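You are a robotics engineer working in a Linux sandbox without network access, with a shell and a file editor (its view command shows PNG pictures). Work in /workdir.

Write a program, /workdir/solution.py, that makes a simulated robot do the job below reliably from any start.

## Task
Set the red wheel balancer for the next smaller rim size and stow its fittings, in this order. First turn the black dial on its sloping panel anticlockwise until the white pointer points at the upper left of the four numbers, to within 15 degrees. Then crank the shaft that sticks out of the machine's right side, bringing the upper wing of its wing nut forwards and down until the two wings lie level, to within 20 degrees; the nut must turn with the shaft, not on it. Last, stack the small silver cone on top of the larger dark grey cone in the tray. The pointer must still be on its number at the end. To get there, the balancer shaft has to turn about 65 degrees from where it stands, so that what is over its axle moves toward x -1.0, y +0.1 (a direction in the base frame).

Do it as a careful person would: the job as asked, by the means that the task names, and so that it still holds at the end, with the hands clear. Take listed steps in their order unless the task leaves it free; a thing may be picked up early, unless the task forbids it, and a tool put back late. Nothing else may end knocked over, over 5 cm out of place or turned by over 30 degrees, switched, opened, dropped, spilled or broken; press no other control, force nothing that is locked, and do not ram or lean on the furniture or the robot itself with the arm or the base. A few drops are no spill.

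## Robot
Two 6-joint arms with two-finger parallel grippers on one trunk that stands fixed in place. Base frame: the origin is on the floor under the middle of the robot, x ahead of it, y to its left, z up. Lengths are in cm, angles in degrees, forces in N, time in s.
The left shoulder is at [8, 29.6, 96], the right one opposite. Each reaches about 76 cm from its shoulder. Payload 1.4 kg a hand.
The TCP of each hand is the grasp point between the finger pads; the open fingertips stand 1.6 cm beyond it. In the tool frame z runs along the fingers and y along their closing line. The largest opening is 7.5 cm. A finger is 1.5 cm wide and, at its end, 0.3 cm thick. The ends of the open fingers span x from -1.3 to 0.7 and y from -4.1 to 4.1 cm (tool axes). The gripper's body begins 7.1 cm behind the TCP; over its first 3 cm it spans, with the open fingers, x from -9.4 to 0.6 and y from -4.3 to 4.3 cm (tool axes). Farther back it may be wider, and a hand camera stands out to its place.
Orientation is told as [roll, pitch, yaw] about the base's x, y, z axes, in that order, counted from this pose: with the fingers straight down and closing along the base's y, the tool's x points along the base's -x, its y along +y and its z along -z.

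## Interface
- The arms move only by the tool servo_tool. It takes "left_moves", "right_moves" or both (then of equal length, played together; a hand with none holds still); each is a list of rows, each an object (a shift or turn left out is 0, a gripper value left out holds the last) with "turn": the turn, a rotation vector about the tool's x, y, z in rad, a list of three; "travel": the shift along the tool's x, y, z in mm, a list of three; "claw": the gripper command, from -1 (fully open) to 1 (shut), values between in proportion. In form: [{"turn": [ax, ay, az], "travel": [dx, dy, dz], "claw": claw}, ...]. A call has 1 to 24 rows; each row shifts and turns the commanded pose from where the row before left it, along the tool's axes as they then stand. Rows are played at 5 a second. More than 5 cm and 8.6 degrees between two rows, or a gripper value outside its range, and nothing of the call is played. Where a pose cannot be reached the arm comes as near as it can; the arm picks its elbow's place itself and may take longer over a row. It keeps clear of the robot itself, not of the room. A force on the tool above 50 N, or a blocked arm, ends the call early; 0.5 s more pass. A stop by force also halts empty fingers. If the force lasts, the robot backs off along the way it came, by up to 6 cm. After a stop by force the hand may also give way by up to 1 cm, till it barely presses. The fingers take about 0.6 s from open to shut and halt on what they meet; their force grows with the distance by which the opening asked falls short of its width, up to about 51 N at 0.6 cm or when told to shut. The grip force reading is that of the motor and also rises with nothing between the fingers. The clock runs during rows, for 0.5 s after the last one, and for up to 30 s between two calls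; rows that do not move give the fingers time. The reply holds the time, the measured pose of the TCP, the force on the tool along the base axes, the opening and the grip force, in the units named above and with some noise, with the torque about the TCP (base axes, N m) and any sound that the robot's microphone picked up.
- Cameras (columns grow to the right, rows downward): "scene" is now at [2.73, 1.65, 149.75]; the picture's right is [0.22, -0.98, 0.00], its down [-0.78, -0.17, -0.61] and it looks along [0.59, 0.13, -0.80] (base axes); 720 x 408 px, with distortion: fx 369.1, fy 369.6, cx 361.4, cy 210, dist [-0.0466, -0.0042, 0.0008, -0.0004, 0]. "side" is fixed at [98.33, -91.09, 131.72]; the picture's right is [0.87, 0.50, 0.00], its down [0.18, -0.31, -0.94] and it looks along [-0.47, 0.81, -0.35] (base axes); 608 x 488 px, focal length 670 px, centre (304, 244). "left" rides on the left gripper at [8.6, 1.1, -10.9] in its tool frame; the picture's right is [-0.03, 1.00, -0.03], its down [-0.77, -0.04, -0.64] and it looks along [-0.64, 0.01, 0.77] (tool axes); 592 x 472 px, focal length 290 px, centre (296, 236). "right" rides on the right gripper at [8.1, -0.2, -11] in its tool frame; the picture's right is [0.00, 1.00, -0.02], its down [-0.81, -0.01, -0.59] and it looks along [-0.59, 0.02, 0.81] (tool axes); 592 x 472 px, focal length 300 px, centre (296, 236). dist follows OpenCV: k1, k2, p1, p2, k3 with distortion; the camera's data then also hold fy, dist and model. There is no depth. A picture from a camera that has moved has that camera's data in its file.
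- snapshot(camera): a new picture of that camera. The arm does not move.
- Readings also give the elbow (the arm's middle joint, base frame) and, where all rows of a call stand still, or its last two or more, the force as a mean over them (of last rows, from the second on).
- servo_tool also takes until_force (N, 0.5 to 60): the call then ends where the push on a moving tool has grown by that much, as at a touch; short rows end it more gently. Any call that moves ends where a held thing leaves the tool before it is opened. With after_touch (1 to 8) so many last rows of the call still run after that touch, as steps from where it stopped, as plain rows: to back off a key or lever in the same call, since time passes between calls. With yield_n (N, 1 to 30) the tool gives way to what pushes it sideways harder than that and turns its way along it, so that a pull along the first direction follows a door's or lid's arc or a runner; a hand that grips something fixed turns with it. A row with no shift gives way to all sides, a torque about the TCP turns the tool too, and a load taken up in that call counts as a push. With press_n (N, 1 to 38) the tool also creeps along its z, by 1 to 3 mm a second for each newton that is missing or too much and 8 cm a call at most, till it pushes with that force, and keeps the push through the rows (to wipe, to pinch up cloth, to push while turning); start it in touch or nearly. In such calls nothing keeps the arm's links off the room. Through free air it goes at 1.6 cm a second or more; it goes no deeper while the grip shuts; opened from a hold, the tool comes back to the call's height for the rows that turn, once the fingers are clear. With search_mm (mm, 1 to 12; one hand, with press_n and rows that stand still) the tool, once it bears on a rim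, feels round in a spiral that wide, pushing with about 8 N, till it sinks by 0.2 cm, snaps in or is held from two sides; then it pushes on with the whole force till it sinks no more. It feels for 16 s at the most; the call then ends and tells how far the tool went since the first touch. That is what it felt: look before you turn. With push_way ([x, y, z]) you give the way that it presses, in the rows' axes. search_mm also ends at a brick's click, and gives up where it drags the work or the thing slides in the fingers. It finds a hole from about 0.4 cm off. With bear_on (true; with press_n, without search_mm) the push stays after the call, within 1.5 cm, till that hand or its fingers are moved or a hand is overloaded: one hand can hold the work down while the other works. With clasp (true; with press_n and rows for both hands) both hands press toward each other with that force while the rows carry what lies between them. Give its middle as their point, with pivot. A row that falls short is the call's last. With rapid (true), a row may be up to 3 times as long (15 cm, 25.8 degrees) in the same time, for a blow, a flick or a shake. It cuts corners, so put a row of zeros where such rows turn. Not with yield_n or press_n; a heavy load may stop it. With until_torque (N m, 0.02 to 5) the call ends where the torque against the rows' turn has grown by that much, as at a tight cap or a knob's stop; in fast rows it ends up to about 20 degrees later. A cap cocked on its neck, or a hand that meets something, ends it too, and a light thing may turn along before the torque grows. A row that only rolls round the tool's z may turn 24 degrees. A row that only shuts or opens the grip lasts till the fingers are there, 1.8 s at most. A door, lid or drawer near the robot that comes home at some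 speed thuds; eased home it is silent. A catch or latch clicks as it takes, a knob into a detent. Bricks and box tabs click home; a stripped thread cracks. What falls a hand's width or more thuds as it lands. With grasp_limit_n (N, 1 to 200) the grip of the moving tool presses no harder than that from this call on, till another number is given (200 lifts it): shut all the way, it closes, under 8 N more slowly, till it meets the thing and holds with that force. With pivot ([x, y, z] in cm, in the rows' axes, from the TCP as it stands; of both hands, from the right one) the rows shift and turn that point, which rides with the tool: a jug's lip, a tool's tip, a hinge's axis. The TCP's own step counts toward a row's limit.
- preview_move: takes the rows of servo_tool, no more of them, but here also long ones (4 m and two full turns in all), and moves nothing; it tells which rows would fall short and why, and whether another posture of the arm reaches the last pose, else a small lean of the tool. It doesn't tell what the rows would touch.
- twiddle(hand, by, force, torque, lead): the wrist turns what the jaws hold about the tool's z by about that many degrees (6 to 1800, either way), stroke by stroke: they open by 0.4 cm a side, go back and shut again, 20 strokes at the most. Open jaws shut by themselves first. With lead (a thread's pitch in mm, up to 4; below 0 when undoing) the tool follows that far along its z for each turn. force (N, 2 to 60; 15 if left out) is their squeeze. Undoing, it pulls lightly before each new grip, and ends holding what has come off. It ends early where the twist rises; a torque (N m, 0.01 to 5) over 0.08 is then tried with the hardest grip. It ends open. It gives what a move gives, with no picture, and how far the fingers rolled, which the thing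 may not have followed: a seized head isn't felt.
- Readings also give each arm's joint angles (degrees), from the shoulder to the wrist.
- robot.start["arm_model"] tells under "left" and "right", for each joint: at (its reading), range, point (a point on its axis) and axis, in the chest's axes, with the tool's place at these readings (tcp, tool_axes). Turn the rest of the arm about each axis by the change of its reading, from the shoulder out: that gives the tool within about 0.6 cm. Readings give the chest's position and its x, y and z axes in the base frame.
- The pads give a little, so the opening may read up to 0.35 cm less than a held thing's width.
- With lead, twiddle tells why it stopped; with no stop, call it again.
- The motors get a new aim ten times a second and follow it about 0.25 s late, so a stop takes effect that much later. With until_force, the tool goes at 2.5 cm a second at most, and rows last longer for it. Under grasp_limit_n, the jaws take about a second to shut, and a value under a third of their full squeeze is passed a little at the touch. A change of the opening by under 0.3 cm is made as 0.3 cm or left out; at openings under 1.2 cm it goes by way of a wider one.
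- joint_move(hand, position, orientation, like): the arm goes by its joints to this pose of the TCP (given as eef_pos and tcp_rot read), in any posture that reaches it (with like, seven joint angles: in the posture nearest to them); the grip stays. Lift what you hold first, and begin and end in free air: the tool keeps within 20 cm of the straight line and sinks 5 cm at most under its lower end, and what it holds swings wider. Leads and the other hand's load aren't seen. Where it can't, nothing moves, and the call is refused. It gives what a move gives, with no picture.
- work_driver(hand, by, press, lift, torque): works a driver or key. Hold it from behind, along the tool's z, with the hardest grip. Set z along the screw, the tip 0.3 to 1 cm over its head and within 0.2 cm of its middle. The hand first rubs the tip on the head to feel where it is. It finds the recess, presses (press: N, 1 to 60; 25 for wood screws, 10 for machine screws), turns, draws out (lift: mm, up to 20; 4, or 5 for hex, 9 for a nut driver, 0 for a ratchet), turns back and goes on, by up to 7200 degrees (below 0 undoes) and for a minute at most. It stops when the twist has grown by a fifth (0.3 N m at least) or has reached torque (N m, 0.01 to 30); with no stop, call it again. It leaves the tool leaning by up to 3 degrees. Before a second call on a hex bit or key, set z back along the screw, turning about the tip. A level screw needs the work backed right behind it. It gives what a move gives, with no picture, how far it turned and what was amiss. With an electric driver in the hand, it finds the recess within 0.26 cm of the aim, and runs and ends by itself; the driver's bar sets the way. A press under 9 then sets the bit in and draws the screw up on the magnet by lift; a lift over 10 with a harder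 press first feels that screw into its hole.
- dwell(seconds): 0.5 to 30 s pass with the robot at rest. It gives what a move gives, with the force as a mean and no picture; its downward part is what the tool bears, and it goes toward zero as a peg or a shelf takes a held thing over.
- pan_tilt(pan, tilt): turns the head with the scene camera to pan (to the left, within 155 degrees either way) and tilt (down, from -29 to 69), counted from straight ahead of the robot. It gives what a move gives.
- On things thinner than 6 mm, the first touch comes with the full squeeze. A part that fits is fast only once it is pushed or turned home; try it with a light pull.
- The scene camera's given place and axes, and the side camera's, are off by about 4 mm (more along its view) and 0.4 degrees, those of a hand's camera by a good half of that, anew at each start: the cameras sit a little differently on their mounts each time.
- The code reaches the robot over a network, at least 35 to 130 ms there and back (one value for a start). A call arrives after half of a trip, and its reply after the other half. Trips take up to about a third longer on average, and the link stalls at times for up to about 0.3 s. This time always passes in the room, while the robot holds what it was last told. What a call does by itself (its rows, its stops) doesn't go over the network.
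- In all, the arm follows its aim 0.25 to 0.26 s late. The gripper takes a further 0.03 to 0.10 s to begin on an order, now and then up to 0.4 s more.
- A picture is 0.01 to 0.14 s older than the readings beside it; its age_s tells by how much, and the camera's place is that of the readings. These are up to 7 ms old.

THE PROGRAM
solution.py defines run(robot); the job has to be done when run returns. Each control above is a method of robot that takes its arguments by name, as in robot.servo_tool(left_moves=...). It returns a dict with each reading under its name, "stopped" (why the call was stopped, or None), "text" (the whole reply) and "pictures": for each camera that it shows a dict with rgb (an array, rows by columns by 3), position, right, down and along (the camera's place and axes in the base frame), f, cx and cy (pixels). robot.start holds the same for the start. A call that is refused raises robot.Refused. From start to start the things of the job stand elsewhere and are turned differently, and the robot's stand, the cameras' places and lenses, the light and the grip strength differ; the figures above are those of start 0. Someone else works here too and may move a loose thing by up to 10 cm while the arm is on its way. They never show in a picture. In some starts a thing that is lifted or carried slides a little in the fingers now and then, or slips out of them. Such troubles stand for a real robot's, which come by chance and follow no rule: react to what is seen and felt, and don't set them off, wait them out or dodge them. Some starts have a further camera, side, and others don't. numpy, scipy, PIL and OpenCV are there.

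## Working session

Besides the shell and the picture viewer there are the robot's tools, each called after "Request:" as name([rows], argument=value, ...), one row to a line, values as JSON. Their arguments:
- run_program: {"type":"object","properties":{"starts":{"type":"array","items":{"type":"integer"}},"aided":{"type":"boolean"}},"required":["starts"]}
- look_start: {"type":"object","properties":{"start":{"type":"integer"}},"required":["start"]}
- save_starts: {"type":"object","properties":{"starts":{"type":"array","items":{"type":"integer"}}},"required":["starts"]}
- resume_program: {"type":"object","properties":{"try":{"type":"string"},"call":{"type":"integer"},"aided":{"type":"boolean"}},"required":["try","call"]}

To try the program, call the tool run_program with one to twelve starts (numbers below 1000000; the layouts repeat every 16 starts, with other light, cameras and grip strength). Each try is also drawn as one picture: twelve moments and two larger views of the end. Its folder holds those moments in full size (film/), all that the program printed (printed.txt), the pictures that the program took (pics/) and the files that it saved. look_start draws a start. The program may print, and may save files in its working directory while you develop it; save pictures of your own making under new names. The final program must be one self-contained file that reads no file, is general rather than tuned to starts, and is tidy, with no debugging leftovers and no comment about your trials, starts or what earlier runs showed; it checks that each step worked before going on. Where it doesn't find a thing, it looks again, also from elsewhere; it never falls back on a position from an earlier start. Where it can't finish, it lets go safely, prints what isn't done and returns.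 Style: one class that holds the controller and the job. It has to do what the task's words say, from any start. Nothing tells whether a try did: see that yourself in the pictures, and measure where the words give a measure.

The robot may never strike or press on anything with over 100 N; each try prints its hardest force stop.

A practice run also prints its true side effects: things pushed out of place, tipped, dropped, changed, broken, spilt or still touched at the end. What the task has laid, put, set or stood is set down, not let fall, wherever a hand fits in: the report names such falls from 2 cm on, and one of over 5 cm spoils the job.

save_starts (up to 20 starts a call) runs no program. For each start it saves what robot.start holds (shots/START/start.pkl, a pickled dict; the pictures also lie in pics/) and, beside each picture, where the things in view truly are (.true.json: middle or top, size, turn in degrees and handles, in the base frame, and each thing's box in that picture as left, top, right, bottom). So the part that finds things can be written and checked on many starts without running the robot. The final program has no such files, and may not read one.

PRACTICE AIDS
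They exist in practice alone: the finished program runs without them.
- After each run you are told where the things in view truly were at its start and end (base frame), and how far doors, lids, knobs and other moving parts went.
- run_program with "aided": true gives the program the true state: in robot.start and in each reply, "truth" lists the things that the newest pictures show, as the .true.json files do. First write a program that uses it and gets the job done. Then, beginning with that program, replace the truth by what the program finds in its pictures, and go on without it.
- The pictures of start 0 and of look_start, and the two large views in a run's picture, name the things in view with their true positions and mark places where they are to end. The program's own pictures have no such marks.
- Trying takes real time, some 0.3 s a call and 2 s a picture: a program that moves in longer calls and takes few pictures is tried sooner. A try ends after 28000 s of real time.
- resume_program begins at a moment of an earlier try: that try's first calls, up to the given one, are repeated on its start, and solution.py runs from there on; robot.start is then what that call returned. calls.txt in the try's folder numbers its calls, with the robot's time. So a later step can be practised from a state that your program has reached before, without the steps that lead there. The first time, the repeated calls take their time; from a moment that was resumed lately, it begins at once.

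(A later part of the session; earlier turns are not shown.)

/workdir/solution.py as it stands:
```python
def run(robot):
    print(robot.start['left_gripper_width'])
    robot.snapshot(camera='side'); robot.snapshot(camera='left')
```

```bash
cd /workdir && ls && wc -l src/*.py && cat mk.sh lg.sh && cat src/a_head.py
```

```text
dev
lg.sh
mk.sh
pics
runs
shots
solution.py
src
start0
view
  511 src/a_head.py
  202 src/b_ctl.py
  120 src/c_dial.py
   75 src/d_crank.py
  143 src/e_cone.py
   39 src/f_run.py
 1090 total
#!/bin/sh
# usage: mk.sh experiment.py
cat /workdir/src/[a-y]_*.py /workdir/dev/devjob.py /workdir/dev/$1 > /workdir/solution.py
#!/bin/sh
# usage: lg.sh run pattern-to-keep
for d in /workdir/runs/$1*; do echo "#### $(basename $d) $(cat $d/printed.txt | tail -3)"; cut -c1-200 $d/log.txt | sed 's/q \[[^]]*\]//; s/err \[[^]]*\]//; s/array//g; s/np.float64//g; s/  */ /g' | grep -E "$2"; done
"""Wheel balancer: set the rim-size dial, crank the shaft level, stack the cones.

The head camera finds the balancer by fitting a model of convex solids to the
edges in its picture. The hand cameras fit the same model and so tell where the
hands really are. Lengths are in cm, angles in degrees.

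Machine frame: origin at the dial's foot, x toward the machine's back, y to its
left, z up; its lengths are those of a machine of scale 1.
"""
import itertools
from types import SimpleNamespace

import cv2
import numpy as np
from scipy.ndimage import uniform_filter1d
from scipy.spatial import ConvexHull
from scipy.spatial.transform import Rotation

# ------------------------------------------------------------------ geometry

AHEAD, LEFT, UP = np.eye(3)


def norm(v):
    return np.linalg.norm(v, axis=-1)


def unit(v):
    return np.asarray(v, float) / norm(v)[..., None]


def dot(a, b):
    return (a * b).sum(-1)


def spin(vector):
    """Rotation matrix of a rotation vector given in degrees."""
    vector = np.asarray(vector, float)
    turn = Rotation.from_rotvec(vector.reshape(-1, 3), degrees=True)
    return turn.as_matrix().reshape(vector.shape + (3,))


def apply(matrix, vector):
    return np.einsum("...ij,...j->...i", matrix, vector)


def swing(start, toward, angle):
    """The direction `start` turned by `angle` toward the direction `toward`."""
    angle = np.radians(angle)[..., None]
    return np.cos(angle) * start + np.sin(angle) * toward


def tool_axes(z, y):
    """Tool orientation with the fingers along z, closing as nearly along y as can be."""
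    x = unit(np.cross(y, z))
    z = np.broadcast_to(unit(z), x.shape)
    return np.stack([x, np.cross(z, x), z], -1)


def box(x, y, z):
    return np.array(list(itertools.product(x, y, z)), float)


def drum(profile, sides=24):
    """Corners of a body of revolution about z, from (z, radius) pairs."""
    ring = swing(AHEAD, LEFT, np.arange(sides) * 360 / sides)
    return np.concatenate([radius * ring + z * UP for z, radius in profile])


def solid(corners, colour=(np.nan,) * 3):
    """A convex solid. One without a colour hides things but offers no edges."""
    hull = ConvexHull(corners)
    return SimpleNamespace(corners=corners, hull=hull, colour=np.array(colour, float),
                           planes=np.unique(hull.equations.round(5), axis=0))


def gap(solids, points):
    """Lower bound on the distance from each point to the nearest solid."""
    flat = points.reshape(-1, 3).T
    gaps = [(s.planes[:, :3] @ flat + s.planes[:, 3:]).max(0) for s in solids]
    return np.min(gaps, 0).reshape(points.shape[:-1])


def optimise(merit, mean, spread, rng):
    """The parameters with the highest merit, and that merit, by a random search that narrows down."""
    best = np.array([mean], float)
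    for share, count, keep in ((1, 2000, 16), (.35, 600, 8), (.25, 400, 4), (.15, 300, 2), (.08, 300, 2), (.04, 200, 1)):
        tries = np.concatenate([best, rng.normal(rng.choice(best, count), share * np.array(spread))])
        merits = merit(tries)
        best = tries[np.argsort(-merits)[:keep]]
    return best[0], merits.max()


# ---------------------------------------------------------------------- arms
# A posture is (azimuth, shoulder, elbow, wrist pitch, wrist yaw, roll).

HANDS = ("left", "right")
MIRROR = {"left": -1, "right": 1}
MOUNT = {"left": np.array([6., 30, 96]), "right": np.array([6., -30, 96])}
SHOULDER_OUT, UPPER_ARM, FOREARM, WRIST, PALM, TCP_ASIDE = 2, 26.4, 25.23, 7.4, 16.63, 4.4
STRAIGHT = 13.76                 # elbow reading of the stretched arm
LIMITS = np.array([[-148, -88, STRAIGHT, -88, -88, -118], [148, 118, 175, 88, 88, 118]])
PARK = {hand: np.array([-65. * MIRROR[hand], -18, 95, 75, 0, 0]) for hand in HANDS}
OPEN, FINGERTIP = 7.5, 1.6
BEAM = box((-7.5, 15.6), (-43.7, 43.7), (78.5, 85.4))
TRUNK = [solid(BEAM), solid(box((-4, 14), (-8.5, 8.5), (0, 80))), solid(box((-7, 4), (-4, 4), (80, 165)))]
# Outline of one finger as the hand camera sees it (tool axes, y from its pad).
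FINGER_OUTLINE = np.array([(-3.44, -.07, -2.63), (-.55, -.07, 1.46), (.56, -.07, 1.43),
                           (.59, .23, 1.59), (.83, .64, -1.61), (.94, 1.7, -4.43)])
# Arm faults: six joint offsets, shift and lean of the mount, sag of three joints.
FAULT_MEAN = np.array([0.] * 11 + [.3, .5, .6])
FAULT_SPREAD = np.array([1.2, 1.5, 1.5, 3.5, 3, 3, 1.5, 1.2, .8, .6, .6, .4, .6, .6])


def chain(hand, q):
    """TCP, tool axes, joint places and joint axes of postures q."""
    azimuth, shoulder, elbow, pitch, yaw, roll = np.moveaxis(np.asarray(q, float), -1, 0)
    out = swing(AHEAD, LEFT, azimuth)
    across = np.cross(UP, out)
    along = swing(UP, out, shoulder + elbow + pitch)
    under = np.cross(across, along)
    z = swing(along, across, yaw)
    x = swing(under, np.cross(z, under), roll)
    links = [0 * out, SHOULDER_OUT * out, UPPER_ARM * swing(UP, out, shoulder),
             FOREARM * swing(UP, out, shoulder + elbow - STRAIGHT), WRIST * along, 0 * out]
    places = MOUNT[hand] + np.cumsum(np.stack(links, -2), -2)
    axes = np.stack([UP + 0 * out, across, across, across, -under, z], -2)
    return places[..., 5, :] + PALM * z + TCP_ASIDE * x, np.stack([x, np.cross(z, x), z], -1), places, axes


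def inverse(hand, tcp, axes):
    """Postures that read as the given poses; the arm is stretched toward what it cannot reach."""
    x, z = axes[..., 0], axes[..., 2]
    hub = tcp - TCP_ASIDE * x - PALM * z - MOUNT[hand]
    azimuth = np.arctan2(hub[..., 1], hub[..., 0])
    out = swing(AHEAD, LEFT, np.degrees(azimuth))
    lean = (np.arctan2(dot(z, out), z[..., 2])) % (2 * np.pi)
    far = dot(hub, out) - SHOULDER_OUT - WRIST * np.sin(lean)
    high = hub[..., 2] - WRIST * np.cos(lean)
    bend = np.arccos(np.clip((far ** 2 + high ** 2 - UPPER_ARM ** 2 - FOREARM ** 2) / (2 * UPPER_ARM * FOREARM), -1, 1))
    shoulder = np.arctan2(far, high) - np.arctan2(FOREARM * np.sin(bend), UPPER_ARM + FOREARM * np.cos(bend))
    elbow = bend + np.radians(STRAIGHT)
    yaw = np.arcsin(np.clip(dot(z, np.cross(UP, out)), -1, 1))
    under = swing(out, -UP, np.degrees(lean))
    roll = np.arctan2(dot(x, np.cross(z, under)), dot(x, under))
    return np.degrees(np.stack([azimuth, shoulder, elbow, lean - shoulder - elbow, yaw, roll], -1))


def slack(q):
    """How far postures keep from their nearest joint limit."""
    return np.minimum(q - LIMITS[0], LIMITS[1] - q).min(-1)


def fault_effect(hand, q):
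    """Matrix that turns the arm's faults into the shift and turn of its TCP."""
    tcp, _, places, axes = chain(hand, q)
    tcp = tcp[..., None, :]
    joints = np.concatenate([np.radians(np.cross(axes, tcp - places)), axes], -1)
    frame = np.eye(3) + 0 * tcp
    shift = np.concatenate([frame, 0 * frame], -1)
    lean = np.concatenate([np.radians(np.cross(frame, tcp - MOUNT[hand])), frame], -1)[..., :2, :]
    far = dot(np.concatenate([places[..., 1:5, :], tcp], -2), np.cross(axes[..., 1:2, :], UP))
    loads = far @ np.array([[-3.3, 1.2, .9, .8, .4], [0, -2.1, .9, .8, .4], [0, 0, -3.6, 2.4, 1.2]]).T / 50
    return np.concatenate([joints, shift, lean, joints[..., 1:4, :] * loads[..., None]], -2).swapaxes(-1, -2)


def hand_balls(width):
    """Balls (x, y, z, radius in tool axes) that fill the hand; the first two are the fingertips."""
    finger = np.array([(.1, .2, 1.1, .5), (-.4, .2, -.2, .8), (0, .4, -2, .8), (-2.6, .4, -2.7, .8), (-.5, 1.2, -4.5, 1.2),
                       (-4.4, .8, -4.6, 1.3), (-4.4, 2.8, -6.3, 1.3), (-1, 2.8, -6.5, 1.3), (-8, 1, -6.3, 1.4)])
    fingers = ((finger + [0, width / 2, 0, 0])[:, None] * [[1, 1, 1, 1], [1, -1, 1, 1]]).reshape(-1, 4)
    body = [(x, y, -7.9, 1.5) for x in (-.5, -3.1, -5.7, -8.3) for y in (-3.7, 3.7)]
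    wrist = [(-7.8, 0, -10.3, 2.4), (-4.4, 0, -11, 3), (-4.4, 0, -14, 3), (-4.4, 0, -17, 3.3)]
    camera = [(9, 0, -12.2, 2.3), (5.5, 0, -12.3, 1), (2, 0, -12.3, 1)]
    return np.concatenate([fingers, body, wrist, camera])


def hand_hulls(width):
    """Corners (tool axes) of the solids that the hand hides from its own camera."""
    finger = np.concatenate([box((-.9, .9), (-.25, .6), (1.9,)), box((-9.6, .9), (-.25, 4.3), (-7, -5))]) + width / 2 * LEFT
    return [box((-9.6, .8), (-5, 5), (-9, -6.5)), finger, finger * [1, -1, 1]]


# ------------------------------------------------------------------- machine

ROOM, BLACK, RED, GREY = (130, 125, 115), (25, 25, 25), (190, 25, 25), (125, 127, 115)
WHITE, GREEN, YELLOW = (225, 222, 220), (35, 150, 75), (220, 175, 25)
PANEL_UP, PANEL_OUT = swing(AHEAD, UP, 42), swing(UP, -AHEAD, 42)
PANEL = np.array([PANEL_UP, LEFT, PANEL_OUT])
DIAL_HEIGHT = 93
KNOB_RADIUS, KNOB_HEIGHT = 1.6, 2.3
UPPER_LEFT = 40                  # the number's place, anticlockwise from the dial's top
AXLE = np.array([-26.67, 0, -21.7])
WING = ((3, -46.4), (7.3, -47.45), (11.9, -49.3))    # (radius, y) along a wing
WING_AT_REST, LEVEL = 25, 90     # angles of the upper wing
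WING_AT_HAND = np.array([-1.3, 0, 2])   # where the shut fingers push it, in tool axes
TRAY_FLOOR = -6.72
TRAY_MIDDLE = np.array([-32, 3, TRAY_FLOOR])
SMALL = SimpleNamespace(profile=((0, 3.6), (1, 3.6), (3.5, 2.35), (3.5, 1.82)), height=3.5, tones=(120, 240), tint=.13)
LARGE = SimpleNamespace(profile=((0, 4.4), (1.2, 4.4), (4, 2.93), (4, 1.8)), height=4, tones=(50, 120), tint=.19)


def on_shaft(*profile):
    return drum(profile) @ np.array([UP, AHEAD, LEFT]) + AXLE


def wing_point(angle, radius):
    """A point on the wing that leans `angle` from upright toward the machine's front."""
    radius = np.asarray(radius, float)[..., None]
    return AXLE + radius * swing(UP, -AHEAD, angle) + np.interp(radius, *zip(*WING)) * LEFT


def wings(angle):
    """The four straight pieces of the two wings."""
    return [solid(np.concatenate([wing_point(a, radius) + drum([(0, .85)], 10) @ spin(a * LEFT) for radius, _ in ends]), BLACK)
            for a in (angle, angle + 180) for ends in (WING[:2], WING[1:])]


KNOB = solid(drum([(-.15, 1.7), (KNOB_HEIGHT, KNOB_RADIUS)]) @ PANEL, BLACK)
DUSTER = solid(np.concatenate([box((-30, -12), (-8, 16), (TRAY_FLOOR,)), box((-27, -16), (-6, 11), (1.9,))]))
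BALANCER = [
    solid(box((-44.71, 14.22), (-12.35, 35.97), (-94, -13.21)), RED),            # body
    solid(box((-50.36, 16.58), (-14.4, 43.56), (-13.21, -7.38)), BLACK),         # cap
    solid(box((-50.38, -9.23), (-14.52, 45.32), (-7.38, -6.07)), BLACK),         # tray
    solid(np.concatenate([box((-7.78, 16.58), (-14.4, 17.16), (-7.38,)),
                          box((8.26, 16.58), (-14.4, 17.16), (7.06,))]), BLACK),  # console
    solid(box((-7.14, 11), (17.16, 38.59), (-7.38, 8.87)), RED),                 # pedestal
    solid(box((-9.89, 13), (13.65, 41.02), (8.87, 10.87)), BLACK),               # its top
    solid(box((-7.19, -7.14), (23.58, 34.11), (-2.04, 6.93)), WHITE),            # its label
    solid(box((-4, 2), (3.5, 52), (19.2, 55))),                                  # monitor
    solid(box((-7.95, 7.49), (-14.58, 8.22), (-.23, -.18)) @ PANEL, GREY),       # panel
    solid(drum([(-.18, 3.73), (-.15, 3.73)], 32) @ PANEL, WHITE),                # dial scale
    solid((drum([(.4, 1.2), (1.31, 1.2)]) + [-2.11, -10.86, 0]) @ PANEL, GREEN),
    solid((drum([(.4, 1.2), (1.31, 1.2)]) + [4.82, -10.86, 0]) @ PANEL, YELLOW),
    solid(on_shaft((-12.35, 3.24), (-21.63, 3.24)), BLACK),
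    solid(on_shaft((-21.63, 2.16), (-42.89, 2.16)), BLACK),
    solid(on_shaft((-27.68, 3.07), (-29.66, 5.58), (-33.97, 5.58)), BLACK),
    solid(on_shaft((-33.97, 8.7), (-35.33, 8.7)), BLACK),                        # flange
    solid(on_shaft((-35.33, 6.13), (-39.11, 6.13), (-41.7, 4.09)), BLACK),
    solid(on_shaft((-42.89, 3.46), (-47.48, 3.46)), BLACK),                      # nut
    solid(on_shaft((-47.48, 1.85), (-53.7, 1.85))),                              # bare end
]
SURROUNDINGS = [solid(box((8, 60), (-75, -22), (-30, 90))), solid(box((9, 14), (-24, -13), (-24, -16))),
                solid(box((-90, 40), (62, 90), (-95, 90))),                      # hood, its hinge, wall
                solid(box((-4, 6.7), (-12.8, -8.9), (0, 2.2)) @ PANEL)]          # a guard over the buttons
WING_SWEEP = solid(on_shaft((-45.5, 8), (-48, 12.5), (-50, 12.5)))
TRAY_LOAD = solid(box((-50, -25), (-14, 45), (TRAY_FLOOR, -2.5)))


# -------------------------------------------------------------------- vision

def make_view(picture):
    """A picture with its camera. Its tones are evened out so that edges in the dark count too."""
    axes = np.array([picture["right"], picture["down"], picture["along"]]).T
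    return SimpleNamespace(
        eye=np.array(picture["position"], float), axes=Rotation.from_matrix(axes).as_matrix(),
        focal=np.array([picture["f"], picture.get("fy", picture["f"])]),
        centre=np.array([picture["cx"], picture["cy"]]) - .5, dist=np.array(picture.get("dist", np.zeros(5))),
        image=16 * np.sqrt(np.asarray(picture["rgb"], np.float32) + 6))


def placed(view, eye, axes):
    return SimpleNamespace(**{**vars(view), "eye": eye, "axes": axes})


def project(view, points):
    local = (points - view.eye) @ view.axes
    flat = local[..., :2] / np.maximum(local[..., 2:], 1e-3)
    if view.dist.any():
        k1, k2, p1, p2, k3 = view.dist
        r2 = np.minimum(dot(flat, flat), 3)[..., None]
        skew = np.array([p2, p1])
        flat = flat * (1 + r2 * (k1 + r2 * (k2 + r2 * k3)) + 2 * (flat @ skew)[..., None]) + r2 * skew
    return flat * view.focal + view.centre


def blur(image, sigma):
    return cv2.GaussianBlur(image, (0, 0), sigma)


def sample(image, pixels):
    grid = pixels.reshape(-1, pixels.shape[-2], 2).astype(np.float32)
    values = cv2.remap(image, grid, None, cv2.INTER_LINEAR, borderMode=cv2.BORDER_REPLICATE)
    return values.reshape(pixels.shape[:-1] + image.shape[2:])


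def in_picture(image, pixels, border=3):
    return ((pixels > border) & (pixels < np.array(image.shape[1::-1]) - 1 - border)).all(-1)


def first_hit(solids, eye, rays):
    """Index of the solid that each ray meets first, or -1."""
    nearest, index = np.full(rays.shape[:-1], np.inf), np.full(rays.shape[:-1], -1)
    for k, s in enumerate(solids):
        rate = rays @ s.planes[:, :3].T
        at = -(s.planes[:, :3] @ eye + s.planes[:, 3]) / np.where(rate == 0, 1e-12, rate)
        enter, leave = np.where(rate < 0, at, 0).max(-1), np.where(rate >= 0, at, np.inf).min(-1)
        hit = (0 < enter) & (enter < np.minimum(leave, nearest))
        nearest[hit], index[hit] = enter[hit], k
    return index


def outline(solids, eye, step):
    """Visible contour points, `step` radians apart: places, tangents, outward normals, colour steps."""
    parts = []
    for k, s in enumerate(solids):
        if np.isnan(s.colour[0]):
            continue
        front = s.hull.equations @ np.append(eye, 1) > 0
        face, corner = np.nonzero(front[:, None] & ~front[s.hull.neighbors])
        a, b = (s.corners[s.hull.simplices[face, (corner + i) % 3]] for i in (1, 2))
        lengths = norm(unit(a - eye) - unit(b - eye))
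        starts = np.append(0, np.cumsum(lengths))
        at = np.arange(step / 2, starts[-1], step)
        edge = np.searchsorted(starts, at) - 1
        points = a[edge] + (b - a)[edge] * ((at - starts[edge]) / lengths[edge])[:, None]
        tangents = unit(b - a)[edge]
        outward = unit(np.cross(tangents, points - eye))
        outward *= np.sign(dot(points - s.corners.mean(0), outward))[:, None]
        parts.append((points, tangents, outward, np.full(len(at), k)))
    points, tangents, outward, owner = map(np.concatenate, zip(*parts))
    colours = np.array([s.colour for s in solids] + [ROOM])
    inner, close, farther = (first_hit(solids, eye, unit(points - eye) + side * outward) for side in (-.0008, .0008, .006))
    change = colours[close] - colours[owner]
    good = (inner == owner) & (norm(change) > 30) & (colours[close] == colours[farther]).all(1)
    return np.stack([points[good], tangents[good], outward[good], unit(change[good])])


def edge_pixels(draw, x, edges):
    """Pixels and outward normals of the edges, as draw(x, points) shows them."""
    points, tangents, outward = edges[:3]
    pixels = draw(x, points)
    normals = unit(draw(x, points + .05 * tangents) - pixels + 1e-12)[..., ::-1] * [1, -1]
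    return pixels, normals * np.sign(dot(draw(x, points + .05 * outward) - pixels, normals))[..., None]


def pixel_rates(draw, x, points):
    """Derivatives of the points' pixels by each parameter."""
    return (draw(x + 1e-3 * np.eye(len(x)), points) - draw(x, points)) / 1e-3


def nearest_edges(image, pixels, normals, changes, reach):
    """Offset along each normal to the best colour step within reach, and its weight."""
    steps = np.arange(-reach - 1, reach + 2.)
    profile = dot(sample(image, pixels[:, None] + steps[:, None] * normals[:, None]), changes[:, None])
    slope = (profile[:, 2:] - profile[:, :-2]) / 2
    peak = (slope[:, 1:-1] >= slope[:, 2:]) & (slope[:, 1:-1] > slope[:, :-2])
    merit = peak * np.sqrt(slope[:, 1:-1].clip(0)) * np.exp(-.7 * (steps[2:-2] / reach) ** 2)
    best = merit.argmax(1)
    before, top, after = (slope[np.arange(len(pixels)), best + i] for i in range(3))
    found = (merit.max(1) > 0) & in_picture(image, pixels)
    offset = steps[best + 2] + .5 * (before - after) / np.minimum(before - 2 * top + after, -1e-6)
    return offset * found, ((top - 3) / 12).clip(0, 1) * found


def refine(image, draw, edges, x, mean, cov, reaches):
    """Pull parameters x onto the picture's edges, given their prior mean and covariance."""
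    prior = np.linalg.inv(cov)
    for reach in reaches:
        pixels, normals = edge_pixels(draw, x, edges)
        offset, weight = nearest_edges(image, pixels, normals, edges[3], reach)
        rates = dot(pixel_rates(draw, x, edges[0]), normals)
        step = np.zeros(len(x))
        for share in (1, .7, .5, .5):
            weighted = rates * weight * (1 - ((offset - step @ rates) / (share * reach)) ** 2).clip(0) ** 2 / 4
            step = np.linalg.solve(weighted @ rates.T + prior, weighted @ offset + prior @ (mean - x))
        x = x + step
    matched = weight @ (np.abs(offset - step @ rates) < 1.3)
    return SimpleNamespace(x=x, information=weighted @ rates.T, matched=matched,
                           share=matched / max(in_picture(image, pixels).sum(), 1))


def search(image, draw, edges, mean, cov, rng, tries=2500):
    """A few distinct parameter sets whose edges roughly fit the picture, coarse to fine."""
    edges = edges[:, ::max(1, edges.shape[1] // 200)]
    rates = pixel_rates(draw, mean, edges[0]).reshape(len(mean), -1)
    metric = rates @ rates.T / edges.shape[1]
    guesses = rng.multivariate_normal(mean, cov, tries)
    for width, keep in ((9, 20), (6, 20), (4, 20), (2.5, 5)):
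        soft = blur(image, .6 * width)
        pixels, normals = edge_pixels(draw, guesses, edges)
        change = dot(sample(soft, pixels + width * normals) - sample(soft, pixels - width * normals), edges[3])
        merit = np.where(in_picture(image, pixels), np.tanh(change / 60), .2).mean(1)
        best = []
        for guess in guesses[np.argsort(-merit)[:400]]:
            if len(best) < keep and all((guess - b) @ metric @ (guess - b) > width ** 2 for b in best):
                best.append(guess)
        scatter = np.linalg.inv(metric * len(mean) / (1.2 * width) ** 2 + 3 * np.linalg.inv(cov))
        guesses = np.concatenate([best, np.repeat(best, 50, 0) + rng.multivariate_normal(0 * mean, scatter, 50 * len(best))])
    return best


def fit_model(image, draw, edges_at, mean, cov, rng):
    """Best fit of a model whose visible edges are edges_at(x); None if too little of it shows."""
    def shown(x, border):
        edges = edges_at(x)
        return edges[:, in_picture(image, draw(x, edges[0]), border)]

    sharp = blur(image, .8)
    edges = shown(mean, -30)
    if edges.shape[1] < 40:
        return None
    rough = max((refine(sharp, draw, edges, x, mean, cov, (8, 5, 3)) for x in search(image, draw, edges, mean, cov, rng)),
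                key=lambda fit: fit.matched)
    edges = shown(rough.x, 0)
    return refine(sharp, draw, edges, rough.x, mean, 9 * cov, (6, 4, 3, 3)) if edges.shape[1] >= 40 else None


def fit_balancer(view, x, spread, rng):
    """Fit the balancer's (x, y, z, yaw, scale in percent) to a view of the head camera."""
    def draw(x, points):
        axes = spin(x[..., 3:4] * UP) * x[..., 4, None, None] / 100
        return project(view, x[..., None, :3] + points @ axes.swapaxes(-1, -2))

    def edges_at(x):
        def local(points):
            return (points - x[:3]) @ spin(x[3] * UP) * 100 / x[4]
        return outline(BALANCER + [KNOB, DUSTER, solid(local(BEAM))], local(view.eye), 4 / view.focal[0])

    # The machine may be shifted, swung about the robot, or larger along with its whole workplace.
    modes = np.array([[1, 0, 0, 0, 0], [0, 1, 0, 0, 0], [0, 0, 1, 0, 0],
                      [*np.radians(np.cross(UP, x[:3])), 1, 0], [*x[:3] / x[4], 0, 1]]) * np.array(spread)[:, None]
    return fit_model(view.image, draw, edges_at, x, modes.T @ modes, rng)


def pointer_angle(view):
    """Angle of the dial's pointer, anticlockwise from the top; None if it doesn't show."""
    angles = np.arange(-180., 180)
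    along, across = swing(PANEL_UP, LEFT, angles)[:, None, None], swing(LEFT, -PANEL_UP, angles)[:, None, None]
    radii, asides = np.arange(0, 2.05, .1)[:, None, None], np.arange(-.8, .81, .04)[:, None]
    patch = sample(blur(view.image, .8).mean(-1), project(view, (KNOB_HEIGHT + .15) * PANEL_OUT + radii * along + asides * across))
    bands = uniform_filter1d(patch, 5, axis=2)
    ridge = bands[..., 7:-7] - np.maximum(bands[..., :-14], bands[..., 14:])
    bars = uniform_filter1d(ridge, 13, axis=1)[:, 6:-6].max((1, 2))
    bars = uniform_filter1d(bars, 9, mode="wrap")
    return angles[bars.argmax()] if bars.max() > 12 else None


def wing_angle(view, guess, rng):
    """Angle of the wing that stands near `guess`; None if the wings don't show."""
    def draw(x, points):
        return project(view, AXLE + points @ spin(x[..., :1] * LEFT)) + x[..., None, 1:]

    def edges_at(x):
        edges = outline(BALANCER + wings(x[0]) + view.robot, view.eye, 2 / view.focal[0])
        edges[0] -= AXLE
        return edges[:, (edges[0, :, 1] < -44) & (norm(edges[0, :, ::2]) > 4)] @ spin(-x[0] * LEFT)

    fit = fit_model(view.image, draw, edges_at, np.array([guess, 0., 0]), np.diag([25., 2, 2]) ** 2, rng)
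    print('wing', fit and (fit.x, round(fit.matched), round(fit.share, 2)), file=open('log.txt', 'a'))  # DEV
    return fit.x[0] if fit and fit.matched > 20 and fit.share > .3 else None


def cone_edges(cone, eye, x):
    """Ends of short pieces of the outline, top rim and bore of cones x = (foot, size)."""
    feet, sizes = x[:, None, :3], x[:, None, 3:]
    heights, radii = np.transpose(cone.profile)
    sight = (eye - feet) / sizes
    toward, far = unit(sight * [1, 1, 0]), norm(sight[..., :2])
    slope = (radii[1] - radii[2]) / (heights[2] - heights[1])
    # How far round, from the side that faces the eye, the foot and the flank can be seen.
    foot, flank = (np.degrees(np.arccos(np.clip((radii[1] - s * (sight[..., 2] - heights[1])) / far, -1, 1))) for s in (0, slope))
    stretches = ((0, foot, 0, 0, 8), (foot, foot, 0, 1, 2), (foot, flank, 1, 1, 3), (flank, flank, 1, 2, 4),
                 (0, 180, 2, 2, 10), (0, 180, 3, 3, 9))
    pieces = []
    for first, last, low, high, count in stretches:
        at = ((np.arange(count)[:, None] + [.45, .55]) / count).ravel()
        height, radius = (np.interp(low + at * (high - low), range(4), values)[:, None] for values in (heights, radii))
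        pieces += [radius * swing(toward, side * np.cross(UP, toward), first + at * (last - first)) + height * UP for side in (-1, 1)]
    return feet + sizes * np.concatenate(pieces, 1)


def cone_merit(view, cone, width):
    """A function that tells how well cones (foot, size) fit the picture's edges, `width` pixels wide; 1 at best."""
    soft = blur(view.image, .7 * width)
    hidden = np.ones(soft.shape[:2], np.float32)
    hidden[4:-4, 4:-4] = 0
    for part in view.robot[1:]:
        cv2.fillConvexPoly(hidden, cv2.convexHull(project(view, part.corners).clip(-3000, 3000).astype(np.int32)), 1)

    def merit(x):
        ends = project(view, cone_edges(cone, view.eye, x))
        pixels, along = (ends[:, 1::2] + ends[:, ::2]) / 2, width * unit(ends[:, 1::2] - ends[:, ::2] + 1e-9)
        across, lengthwise = (np.abs((sample(soft, pixels + step) - sample(soft, pixels - step)).mean(-1))
                              for step in (along[..., ::-1] * [1, -1], along))
        edge = (across - 2 * lengthwise).clip(0) / (across + 3) + .04 * np.log1p(across / 3)
        # Its flank has to be grey, and as light or dark as it should be.
        toward = unit((view.eye - x[:, None, :3]) * [1, 1, 0])
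        flank = project(view, x[:, None, :3] + cone.height * (.87 * swing(toward, np.cross(UP, toward), np.arange(-60, 61, 30)) + .64 * UP))
        colour = sample(soft, flank).mean(1)
        tone, tint = colour.mean(1), np.ptp(colour, axis=1) / colour.max(1)
        unlike = .005 * np.abs(tone - tone.clip(*cone.tones)) + 1.5 * (tint - cone.tint).clip(0)
        return np.where(sample(hidden, pixels) > 0, .25, edge).mean(1) - unlike * (sample(hidden, flank) == 0).mean(1)
    return merit


def find_cone(view, cone, near, reach, rng, size=1., rise=0.):
    """The cone within `reach` of a place: its foot, size and merit. With rise, its height is sought, not its size."""
    pixel = norm(near - view.eye) / view.focal[0]
    steps = np.arange(-reach, reach + .01, max(.22, 1.2 * pixel))
    levels = np.arange(-rise, rise + .01, .3)
    grid = np.array(np.meshgrid(steps, steps, levels, size)).reshape(4, -1).T + [*near, 0]
    grid = grid[(gap([TRAY_LOAD], grid[:, :3] * [1, 1, 0] + (TRAY_FLOOR + 1) * UP) < 12)]
    merit = cone_merit(view, cone, max(1.3, .18 / pixel))
    x = grid[np.concatenate([merit(part) for part in np.array_split(grid, 1 + len(grid) // 2000)]).argmax()]
    merit = cone_merit(view, cone, max(1.1, .08 / pixel))
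    for spread in (.2, .1, .05):
        tries = x + rng.normal(0, spread, (300, 4)) * [1, 1, rise > 0, .15 * (rise == 0)]
        merits = merit(tries)
        x = tries[merits.argmax()]
    return SimpleNamespace(foot=x[:3], size=x[3], merit=merits.max())
```

```bash
cd /workdir && cat src/b_ctl.py src/c_dial.py
```

```text
# ----------------------------------------------------------------------- job

class BalancerJob:
    """Drives the robot through the job. A step that cannot be done raises RuntimeError."""

    def __init__(self, robot):
        self.robot = robot
        self.readings = robot.start
        self.rng = np.random.default_rng(0)
        self.origin = self.heading = self.scale = None
        self.loads = [WING_SWEEP, TRAY_LOAD]
        self.sightings = {hand: [] for hand in HANDS}
        self.faults = {hand: FAULT_MEAN for hand in HANDS}
        self.camera_shift = {hand: self.find_camera_shift(hand) for hand in HANDS}
        for hand in HANDS:
            # Pointing straight down, a hand is read within some millimetres.
            self.sightings[hand].append((self.posture(hand), np.zeros(6), np.diag([.6] * 3 + [20] * 3) ** 2))

    # Frames and readings.

    def to_base(self, points):
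        return self.origin + self.scale * np.asarray(points) @ self.heading.T

    def to_machine(self, points):
        return (points - self.origin) @ self.heading / self.scale

    def read_pose(self, hand):
        turn = Rotation.from_euler("xyz", self.readings[hand + "_tcp_rot"], degrees=True)
        return np.array(self.readings[hand + "_eef_pos"]), turn.as_matrix() * [-1, 1, -1]

    def posture(self, hand):
        return inverse(hand, *self.read_pose(hand))

    def width(self, hand):
        return self.readings[hand + "_gripper_width"]

    def true_pose(self, hand, q=None):
        """Where the TCP really is in postures q, or now."""
        q = self.posture(hand) if q is None else q
        tcp, axes, _, _ = chain(hand, q)
        error = fault_effect(hand, q) @ self.faults[hand]
        return tcp + error[..., :3], spin(error[..., 3:]) @ axes

    def solve(self, hand, tcp, axes):
        """Postures that really bring the TCP to the given poses."""
        q = inverse(hand, tcp, axes)
        for _ in range(3):
            error = fault_effect(hand, q) @ self.faults[hand]
            q = inverse(hand, tcp - error[..., :3], spin(-error[..., 3:]) @ axes)
        return q

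    # Looking.

    def find_camera_shift(self, hand):
        """How far the hand's camera sits from its told place, by the outline of the fingers."""
        tcp, axes = self.read_pose(hand)
        view = make_view(self.robot.snapshot(camera=hand)["pictures"][hand])
        view = placed(view, (view.eye - tcp) @ axes, axes.T @ view.axes)
        at = np.concatenate([np.linspace(.05, .95, 10), [1.3, 1.7, 2.3, 2.7], np.linspace(3.05, 4.95, 16)])
        sides = np.diff(FINGER_OUTLINE, axis=0)[at.astype(int)]
        points = FINGER_OUTLINE[at.astype(int)] + (at % 1)[:, None] * sides + self.width(hand) / 2 * LEFT
        points, sides = (np.concatenate([a, a * [1, -1, 1]]) for a in (points, unit(sides)))
        shift = np.zeros(3)
        for width, spread in ((2.5, 1), (1.5, .3), (1, .1), (1, .04)):
            soft = blur(view.image, .8 * width)
            shifts = shift + self.rng.normal(0, spread, (1200, 3)) * [.2, .2, .5] @ view.axes.T
            pixels = project(view, points - shifts[:, None])
            normals = unit(project(view, points + .05 * sides - shifts[:, None]) - pixels)[..., ::-1] * [width, -width]
            change = norm(sample(soft, pixels + normals) - sample(soft, pixels - normals))
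            shift = shifts[np.sqrt(change + 4).mean(1).argmax()]
        return shift

    def estimate_faults(self, hand, q):
        """Fit the arm's faults to its sightings, above all those near posture q. Returns their covariance."""
        information = np.diag(FAULT_SPREAD ** -2)
        pull = information @ FAULT_MEAN
        for seen_at, error, cov in self.sightings[hand]:
            doubt = .06 + .25 * min(1, np.abs(seen_at - q).max() / 50)
            effect = fault_effect(hand, seen_at)
            weighted = effect.T @ np.linalg.inv(cov + np.diag([doubt] * 3 + [2 * doubt] * 3) ** 2)
            information, pull = information + weighted @ effect, pull + weighted @ error
        self.faults[hand] = np.linalg.solve(information, pull)
        return np.linalg.inv(information)

    def glance(self, hand):
        """A view of the hand's camera in the machine frame; view.robot holds the solids in its way."""
        view = make_view(self.robot.snapshot(camera=hand)["pictures"][hand])
        tcp, axes = self.read_pose(hand)
        view.in_hand = placed(view, (view.eye - tcp) @ axes + self.camera_shift[hand], axes.T @ view.axes)
        return self.carried(hand, view, *self.true_pose(hand))

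    def carried(self, hand, view, tcp, axes):
        """The view in the machine frame, if the hand has the given pose."""
        view = placed(view, self.to_machine(tcp + axes @ view.in_hand.eye), self.heading.T @ axes @ view.in_hand.axes)
        hulls = [BEAM] + [tcp + hull @ axes.T for hull in hand_hulls(self.width(hand))]
        view.robot = [solid(self.to_machine(hull)) for hull in hulls]
        return view

    def look(self, hand):
        """Like glance, but first learn from the balancer's edges where the hand really is."""
        view = self.glance(hand)
        q = self.posture(hand)
        tcp, axes = self.read_pose(hand)

        def draw(x, points):
            return project(view.in_hand, (self.to_base(points) - tcp - x[..., None, :3]) @ spin(x[..., 3:]) @ axes)

        def view_at(x):
            return self.carried(hand, view, tcp + x[:3], spin(x[3:]) @ axes)

        def edges_at(x):
            moved = view_at(x)
            return outline(BALANCER + [KNOB, DUSTER] + moved.robot, moved.eye, 4 / view.focal[0])

        effect = fault_effect(hand, q)
        cov = effect @ self.estimate_faults(hand, q) @ effect.T + np.diag([.25] * 3 + [.5] * 3) ** 2
        fit = fit_model(view.image, draw, edges_at, effect @ self.faults[hand], cov, self.rng)
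        view.located = bool(fit and fit.matched * fit.share > 28 and fit.share > .45)
        self.fit = fit  # DEV
        if view.located:
            self.sightings[hand].append((q, fit.x, np.linalg.inv(fit.information + .01 * np.eye(6))))
            self.estimate_faults(hand, q)
        return view_at(effect @ self.faults[hand])

    # Moving.

    def servo(self, hand, rows, **options):
        """Play rows; False if they were stopped."""
        for first in range(0, len(rows), 24):
            self.readings = self.robot.servo_tool(**{hand + "_moves": rows[first:first + 24]}, **options)
            if self.readings["stopped"]:
                return False
        return True

    def play(self, hand, path, step=4., **options):
        """Shift the hand's command as the path of postures does, by `step` cm a row at most."""
        rows = []
        for a, b in zip(path, path[1:]):
            for count in itertools.count(1):
                tcp, axes, _, _ = chain(hand, np.linspace(a, b, count + 1))
                back = axes[:-1].swapaxes(1, 2)
                travel, turn = apply(back, np.diff(tcp, axis=0)), Rotation.from_matrix(back @ axes[1:]).as_rotvec()
                if norm(travel).max() < step and norm(turn).max() < np.radians(8.4) and np.abs(b - a).max() < 12 * count:
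                    break
            rows += [{"travel": (10 * t).tolist(), "turn": w.tolist()} for t, w in zip(travel, turn)]
        return self.servo(hand, rows + [{}], **options)

    def go(self, hand, *postures, **options):
        """Move from where the hand is read through the postures."""
        return self.play(hand, [self.posture(hand), *np.clip(postures, *LIMITS)], **options)

    def creep(self, hand, postures, **options):
        """Go to one posture after another, so that each move makes up for what the last fell short."""
        return all(self.go(hand, q, **options) for q in postures)

    def shift(self, hand, by, **options):
        tcp, axes = self.true_pose(hand)
        return self.go(hand, *(self.solve(hand, tcp + share * by, axes) for share in (.5, 1)), **options)

    def grip(self, hand, width, force=200):
        self.servo(hand, [{"claw": float(1 - 2 * width / OPEN)}, {}, {}], grasp_limit_n=force)
        return self.width(hand)

    def clearance(self, hand, q, width, others, skip=0):
        """Free room round the arm in postures q, leaving out the first `skip` balls of the hand."""
        tcp, axes = self.true_pose(hand, q)
        _, _, places, joint_axes = chain(hand, q)
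        _, shoulder, elbow, wrist, hub, _ = np.moveaxis(places, -2, 0)
        over = joint_axes[..., 4, :]
        arm = ([shoulder + t * (elbow - shoulder) for t in (.5, .75, 1)] + [elbow + t * (wrist - elbow) for t in (.2, .4, .6, .8, 1)]
               + [hub + 6.3 * over, (wrist + hub) / 2 + 3 * over, (wrist + hub) / 2 + 7.3 * over])
        balls = hand_balls(width)[skip:]
        centres = np.concatenate([tcp[..., None, :] + balls[:, :3] @ axes.swapaxes(-1, -2), np.stack(arm, -2)], -2)
        radii = np.append(balls[:, 3], [4, 4, 5.5, 5, 4.5, 4, 3.5, 3.5, 4.5, 4, 3])
        machine = self.scale * gap(BALANCER + SURROUNDINGS + others, self.to_machine(centres))
        return (np.minimum(machine, gap(TRUNK, centres)) - radii).min(-1)

    def travel(self, hand, goal):
        """Take the hand to a posture through free air, by way of another one if need be."""
        start, goal = self.posture(hand), np.clip(goal, *LIMITS)
        width, others = self.width(hand), [KNOB, DUSTER] + self.loads
        need = min(4, self.clearance(hand, np.array([start, goal]), width, others).min() - .3)
        for spread in np.linspace(0, 60, 300):
            via = np.clip((start + goal) / 2 + self.rng.normal(0, spread, 6), LIMITS[0] + 3, LIMITS[1] - 3)
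            way = np.concatenate([np.linspace(start, via, 20), np.linspace(via, goal, 20)])
            away = np.minimum(np.abs(way - start).max(1), np.abs(way - goal).max(1))
            if (self.clearance(hand, way, width, others) >= np.minimum(4, need + .08 * (away - 15).clip(0))).all():
                if not self.go(hand, via, goal):
                    raise RuntimeError(f"the {hand} arm was stopped on its way")
                return
        raise RuntimeError(f"there is no free way for the {hand} arm")

    def clear_the_view(self):
        """Lift both hands off the work and swing them to the sides."""
        for hand in HANDS:
            tcp, axes = self.read_pose(hand)
            outward = unit((tcp - MOUNT[hand]) * [1, 1, 0])
            raised = inverse(hand, np.append(tcp[:2], max(tcp[2], 104)), spin(25 * np.cross(outward, UP)) @ axes)
            if not self.go(hand, raised, PARK[hand]):
                raise RuntimeError(f"the {hand} arm was stopped on its way")

    def find_balancer(self):
        """Find the balancer with the head camera, looking about if need be."""
        for pan, tilt in ((0, 50), (-30, 50), (30, 50), (0, 40), (0, 62)):
            view = self.head_view(pan, tilt)
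            guesses = [np.array([*.97 * spin(yaw * UP) @ [*dial, DIAL_HEIGHT], yaw, 97])
                       for yaw in (25, 5, -15, -40, -65) for dial in ((78, 5), (80, 25), (62, 48))]
            fits = [fit for fit in (fit_balancer(view, x, (8, 10, .7, 9, 5), self.rng) for x in guesses) if fit]
            if not fits:
                continue
            x = max(fits, key=lambda fit: fit.matched).x
            middle = x[:3] + spin(x[3] * UP) @ [-22, -6, 0]
            view = self.head_view(np.degrees(np.arctan2(middle[1], middle[0])), 53)
            fit = fit_balancer(view, x, (1, 1, 1, 1, 1), self.rng)
            if fit and fit.matched > 150 and fit.share > .42:
                self.origin, self.heading, self.scale = fit.x[:3], spin(fit.x[3] * UP), fit.x[4] / 100
                return
        raise RuntimeError("the balancer was not found")

    def head_view(self, pan, tilt):
        self.readings = self.robot.pan_tilt(pan=float(pan), tilt=float(tilt))
        return make_view(self.robot.snapshot(camera="scene")["pictures"]["scene"])

    # The dial. It may stand at the very end of the arm's reach, so the fingers
    # pinch it aslant where they must, and the wrist rolls in short strokes.

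    def knob_pose(self, plan, roll, back):
        """Pose that takes the knob, rolled anticlockwise from the stroke's middle, or stands `back` from there."""
        axes = plan.axes @ spin(np.multiply.outer(-roll, UP))
        rising = axes[..., 1] * np.where(axes[..., 1] @ PANEL_OUT < 0, -1, 1)[..., None]
        over = unit(rising - dot(rising, PANEL_OUT)[..., None] * PANEL_OUT)
        tips = plan.height * PANEL_OUT + 1.8 * (rising - over) + .15 * axes[..., 0]
        return self.to_base(tips - (FINGERTIP + back) / self.scale * axes[..., 2]), self.heading @ axes

    def knob_posture(self, plan, roll, back=0, rise=0):
        tcp, axes = self.knob_pose(plan, roll, back)
        return self.solve(plan.hand, tcp + rise * UP, axes)

    def plan_dial(self, hand, margin=1.2):
        """The best way for this hand to turn the knob: tool axes (machine frame), half stroke, fingertips' height."""
        def plan(x):
            return SimpleNamespace(hand=hand, axes=tool_axes(x[..., :3], x[..., 3:6]), stroke=x[..., 6].clip(12, 23), height=.5)

        def merit(x):
            plans = plan(x)
            rolls = (-plans.stroke, plans.stroke)
            q = np.array([self.knob_posture(plans, roll, *off) for off in ((0, 0), (4, 2)) for roll in rolls])
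            room = self.clearance(hand, np.array([*q, self.knob_posture(plans, 0, 6, 5)]), 5, self.loads, skip=6).min(0)
            soft_room = self.clearance(hand, q[:2], 5, [DUSTER], skip=6).min(0)
            short = np.max([norm(self.true_pose(hand, at)[0] - self.knob_pose(plans, roll, 0)[0]) for at, roll in zip(q, rolls)], 0)
            askew, tilt, _ = (PANEL_OUT @ plans.axes).T
            self.note = (room[0], soft_room[0], plans.stroke[0], np.degrees(np.arcsin(askew[0])), np.degrees(np.arcsin(tilt[0])), q[0, 0])  # DEV
            return (2.5 * np.minimum(room, margin) + .6 * np.minimum(room, 2.5) + .8 * np.minimum(soft_room, 2)
                    + np.minimum(slack(q).min(0), 8) / 4 + np.minimum(q[..., 2].min(0), 45) / 25
                    + plans.stroke / 10 - 5 * short - 6 * tilt ** 2 - 30 * askew ** 2)

        fingers = unit(-self.to_machine(MOUNT[hand])) - .3 * UP
        x, value = optimise(merit, [*fingers, *LEFT, 15], [.3] * 3 + [9] * 3 + [5], self.rng)
        return SimpleNamespace(**vars(plan(x)), merit=value)

    def read_pointer(self, plan):
        """The pointer's angle, from the first place before the dial where it shows."""
        for back, rise in ((4, 2), (6, 5), (11, 8)):
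            self.go(plan.hand, self.knob_posture(plan, 0, back, rise))
            view = self.look(plan.hand)
            angle = pointer_angle(view) if view.located else None
            if angle is not None:
                return angle
        raise RuntimeError("the dial's pointer cannot be seen")

    def stroke_dial(self, plan, roll):
        """Pinch the knob, roll the hand anticlockwise from -roll to roll, and let go. False if the way was barred."""
        hand = plan.hand
        self.grip(hand, self.scale * np.interp(abs(plan.axes[:, 1] @ PANEL_OUT), (.15, .55), (5.8, 4.8)))
        if not self.creep(hand, [self.knob_posture(plan, -roll, back, rise) for back, rise in ((4, 1), (3.2, .3), (2.4, 0))]):
            return False
        self.look(hand)
        self.creep(hand, [self.knob_posture(plan, -roll, back) for back in (1.7, 1.1, .5, 0)], until_force=35)
        self.log('  in', self.state(hand, self.knob_posture(plan, -roll)))  # DEV
        if norm(self.true_pose(hand)[0] - self.knob_pose(plan, -roll, 0)[0]) > 1.4:
            return False
        self.grip(hand, 0, 12)
        path = [self.knob_posture(plan, angle) for angle in np.linspace(-roll, roll, 2 + int(abs(roll) / 4))]
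        for leg in zip(path, path[1:]):
            if self.width(hand) > 1:
                self.play(hand, leg)
        self.log('  rolled', self.state(hand, self.knob_posture(plan, roll)))  # DEV
        if self.width(hand) < 2 * KNOB_RADIUS * self.scale - .1:
            # The fingers had only the knob's edge, so the next pinch goes deeper.
            plan.height = max(plan.height - .3, -.2)
        self.grip(hand, max(self.width(hand) + .8, 4.2))
        self.shift(hand, -3.5 * self.true_pose(hand)[1][:, 2] + .7 * UP, step=1.5)
        return True

    def set_dial(self):
        plan = max((self.plan_dial(hand) for hand in HANDS), key=lambda option: option.merit)
        hand = plan.hand
        self.grip(hand, 5)
        self.travel(hand, self.knob_posture(plan, 0, 10, 6))
        self.look(hand)
        plan = self.plan_dial(hand)
        self.log('plan', hand, np.array(self.note[:5]), self.note[5])  # DEV
        self.travel(hand, self.knob_posture(plan, 0, 6, 4))
        self.look(hand)
        barred = 0
        for strokes in itertools.count():
            missing = UPPER_LEFT - self.read_pointer(plan)
            self.log('missing', missing, round(self.T['rim size dial']['now'] - 80) if self.T else '')  # DEV
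            if abs(missing) <= (6 if strokes < 8 else 10):
                break
            if strokes == 16 or barred == 4:
                raise RuntimeError("the pointer does not come to its number")
            if not self.stroke_dial(plan, np.clip(.5 * missing, -plan.stroke, plan.stroke)):
                barred += 1
                self.go(hand, self.knob_posture(plan, 0, 6, 3))
                plan = self.plan_dial(hand, margin=1.5 + barred)
                self.log('plan', hand, np.array(self.note[:5]), self.note[5])  # DEV
                self.travel(hand, self.knob_posture(plan, 0, 6, 4))
        self.go(hand, self.knob_posture(plan, 0, 10, 6))
        self.travel(hand, PARK[hand])
```

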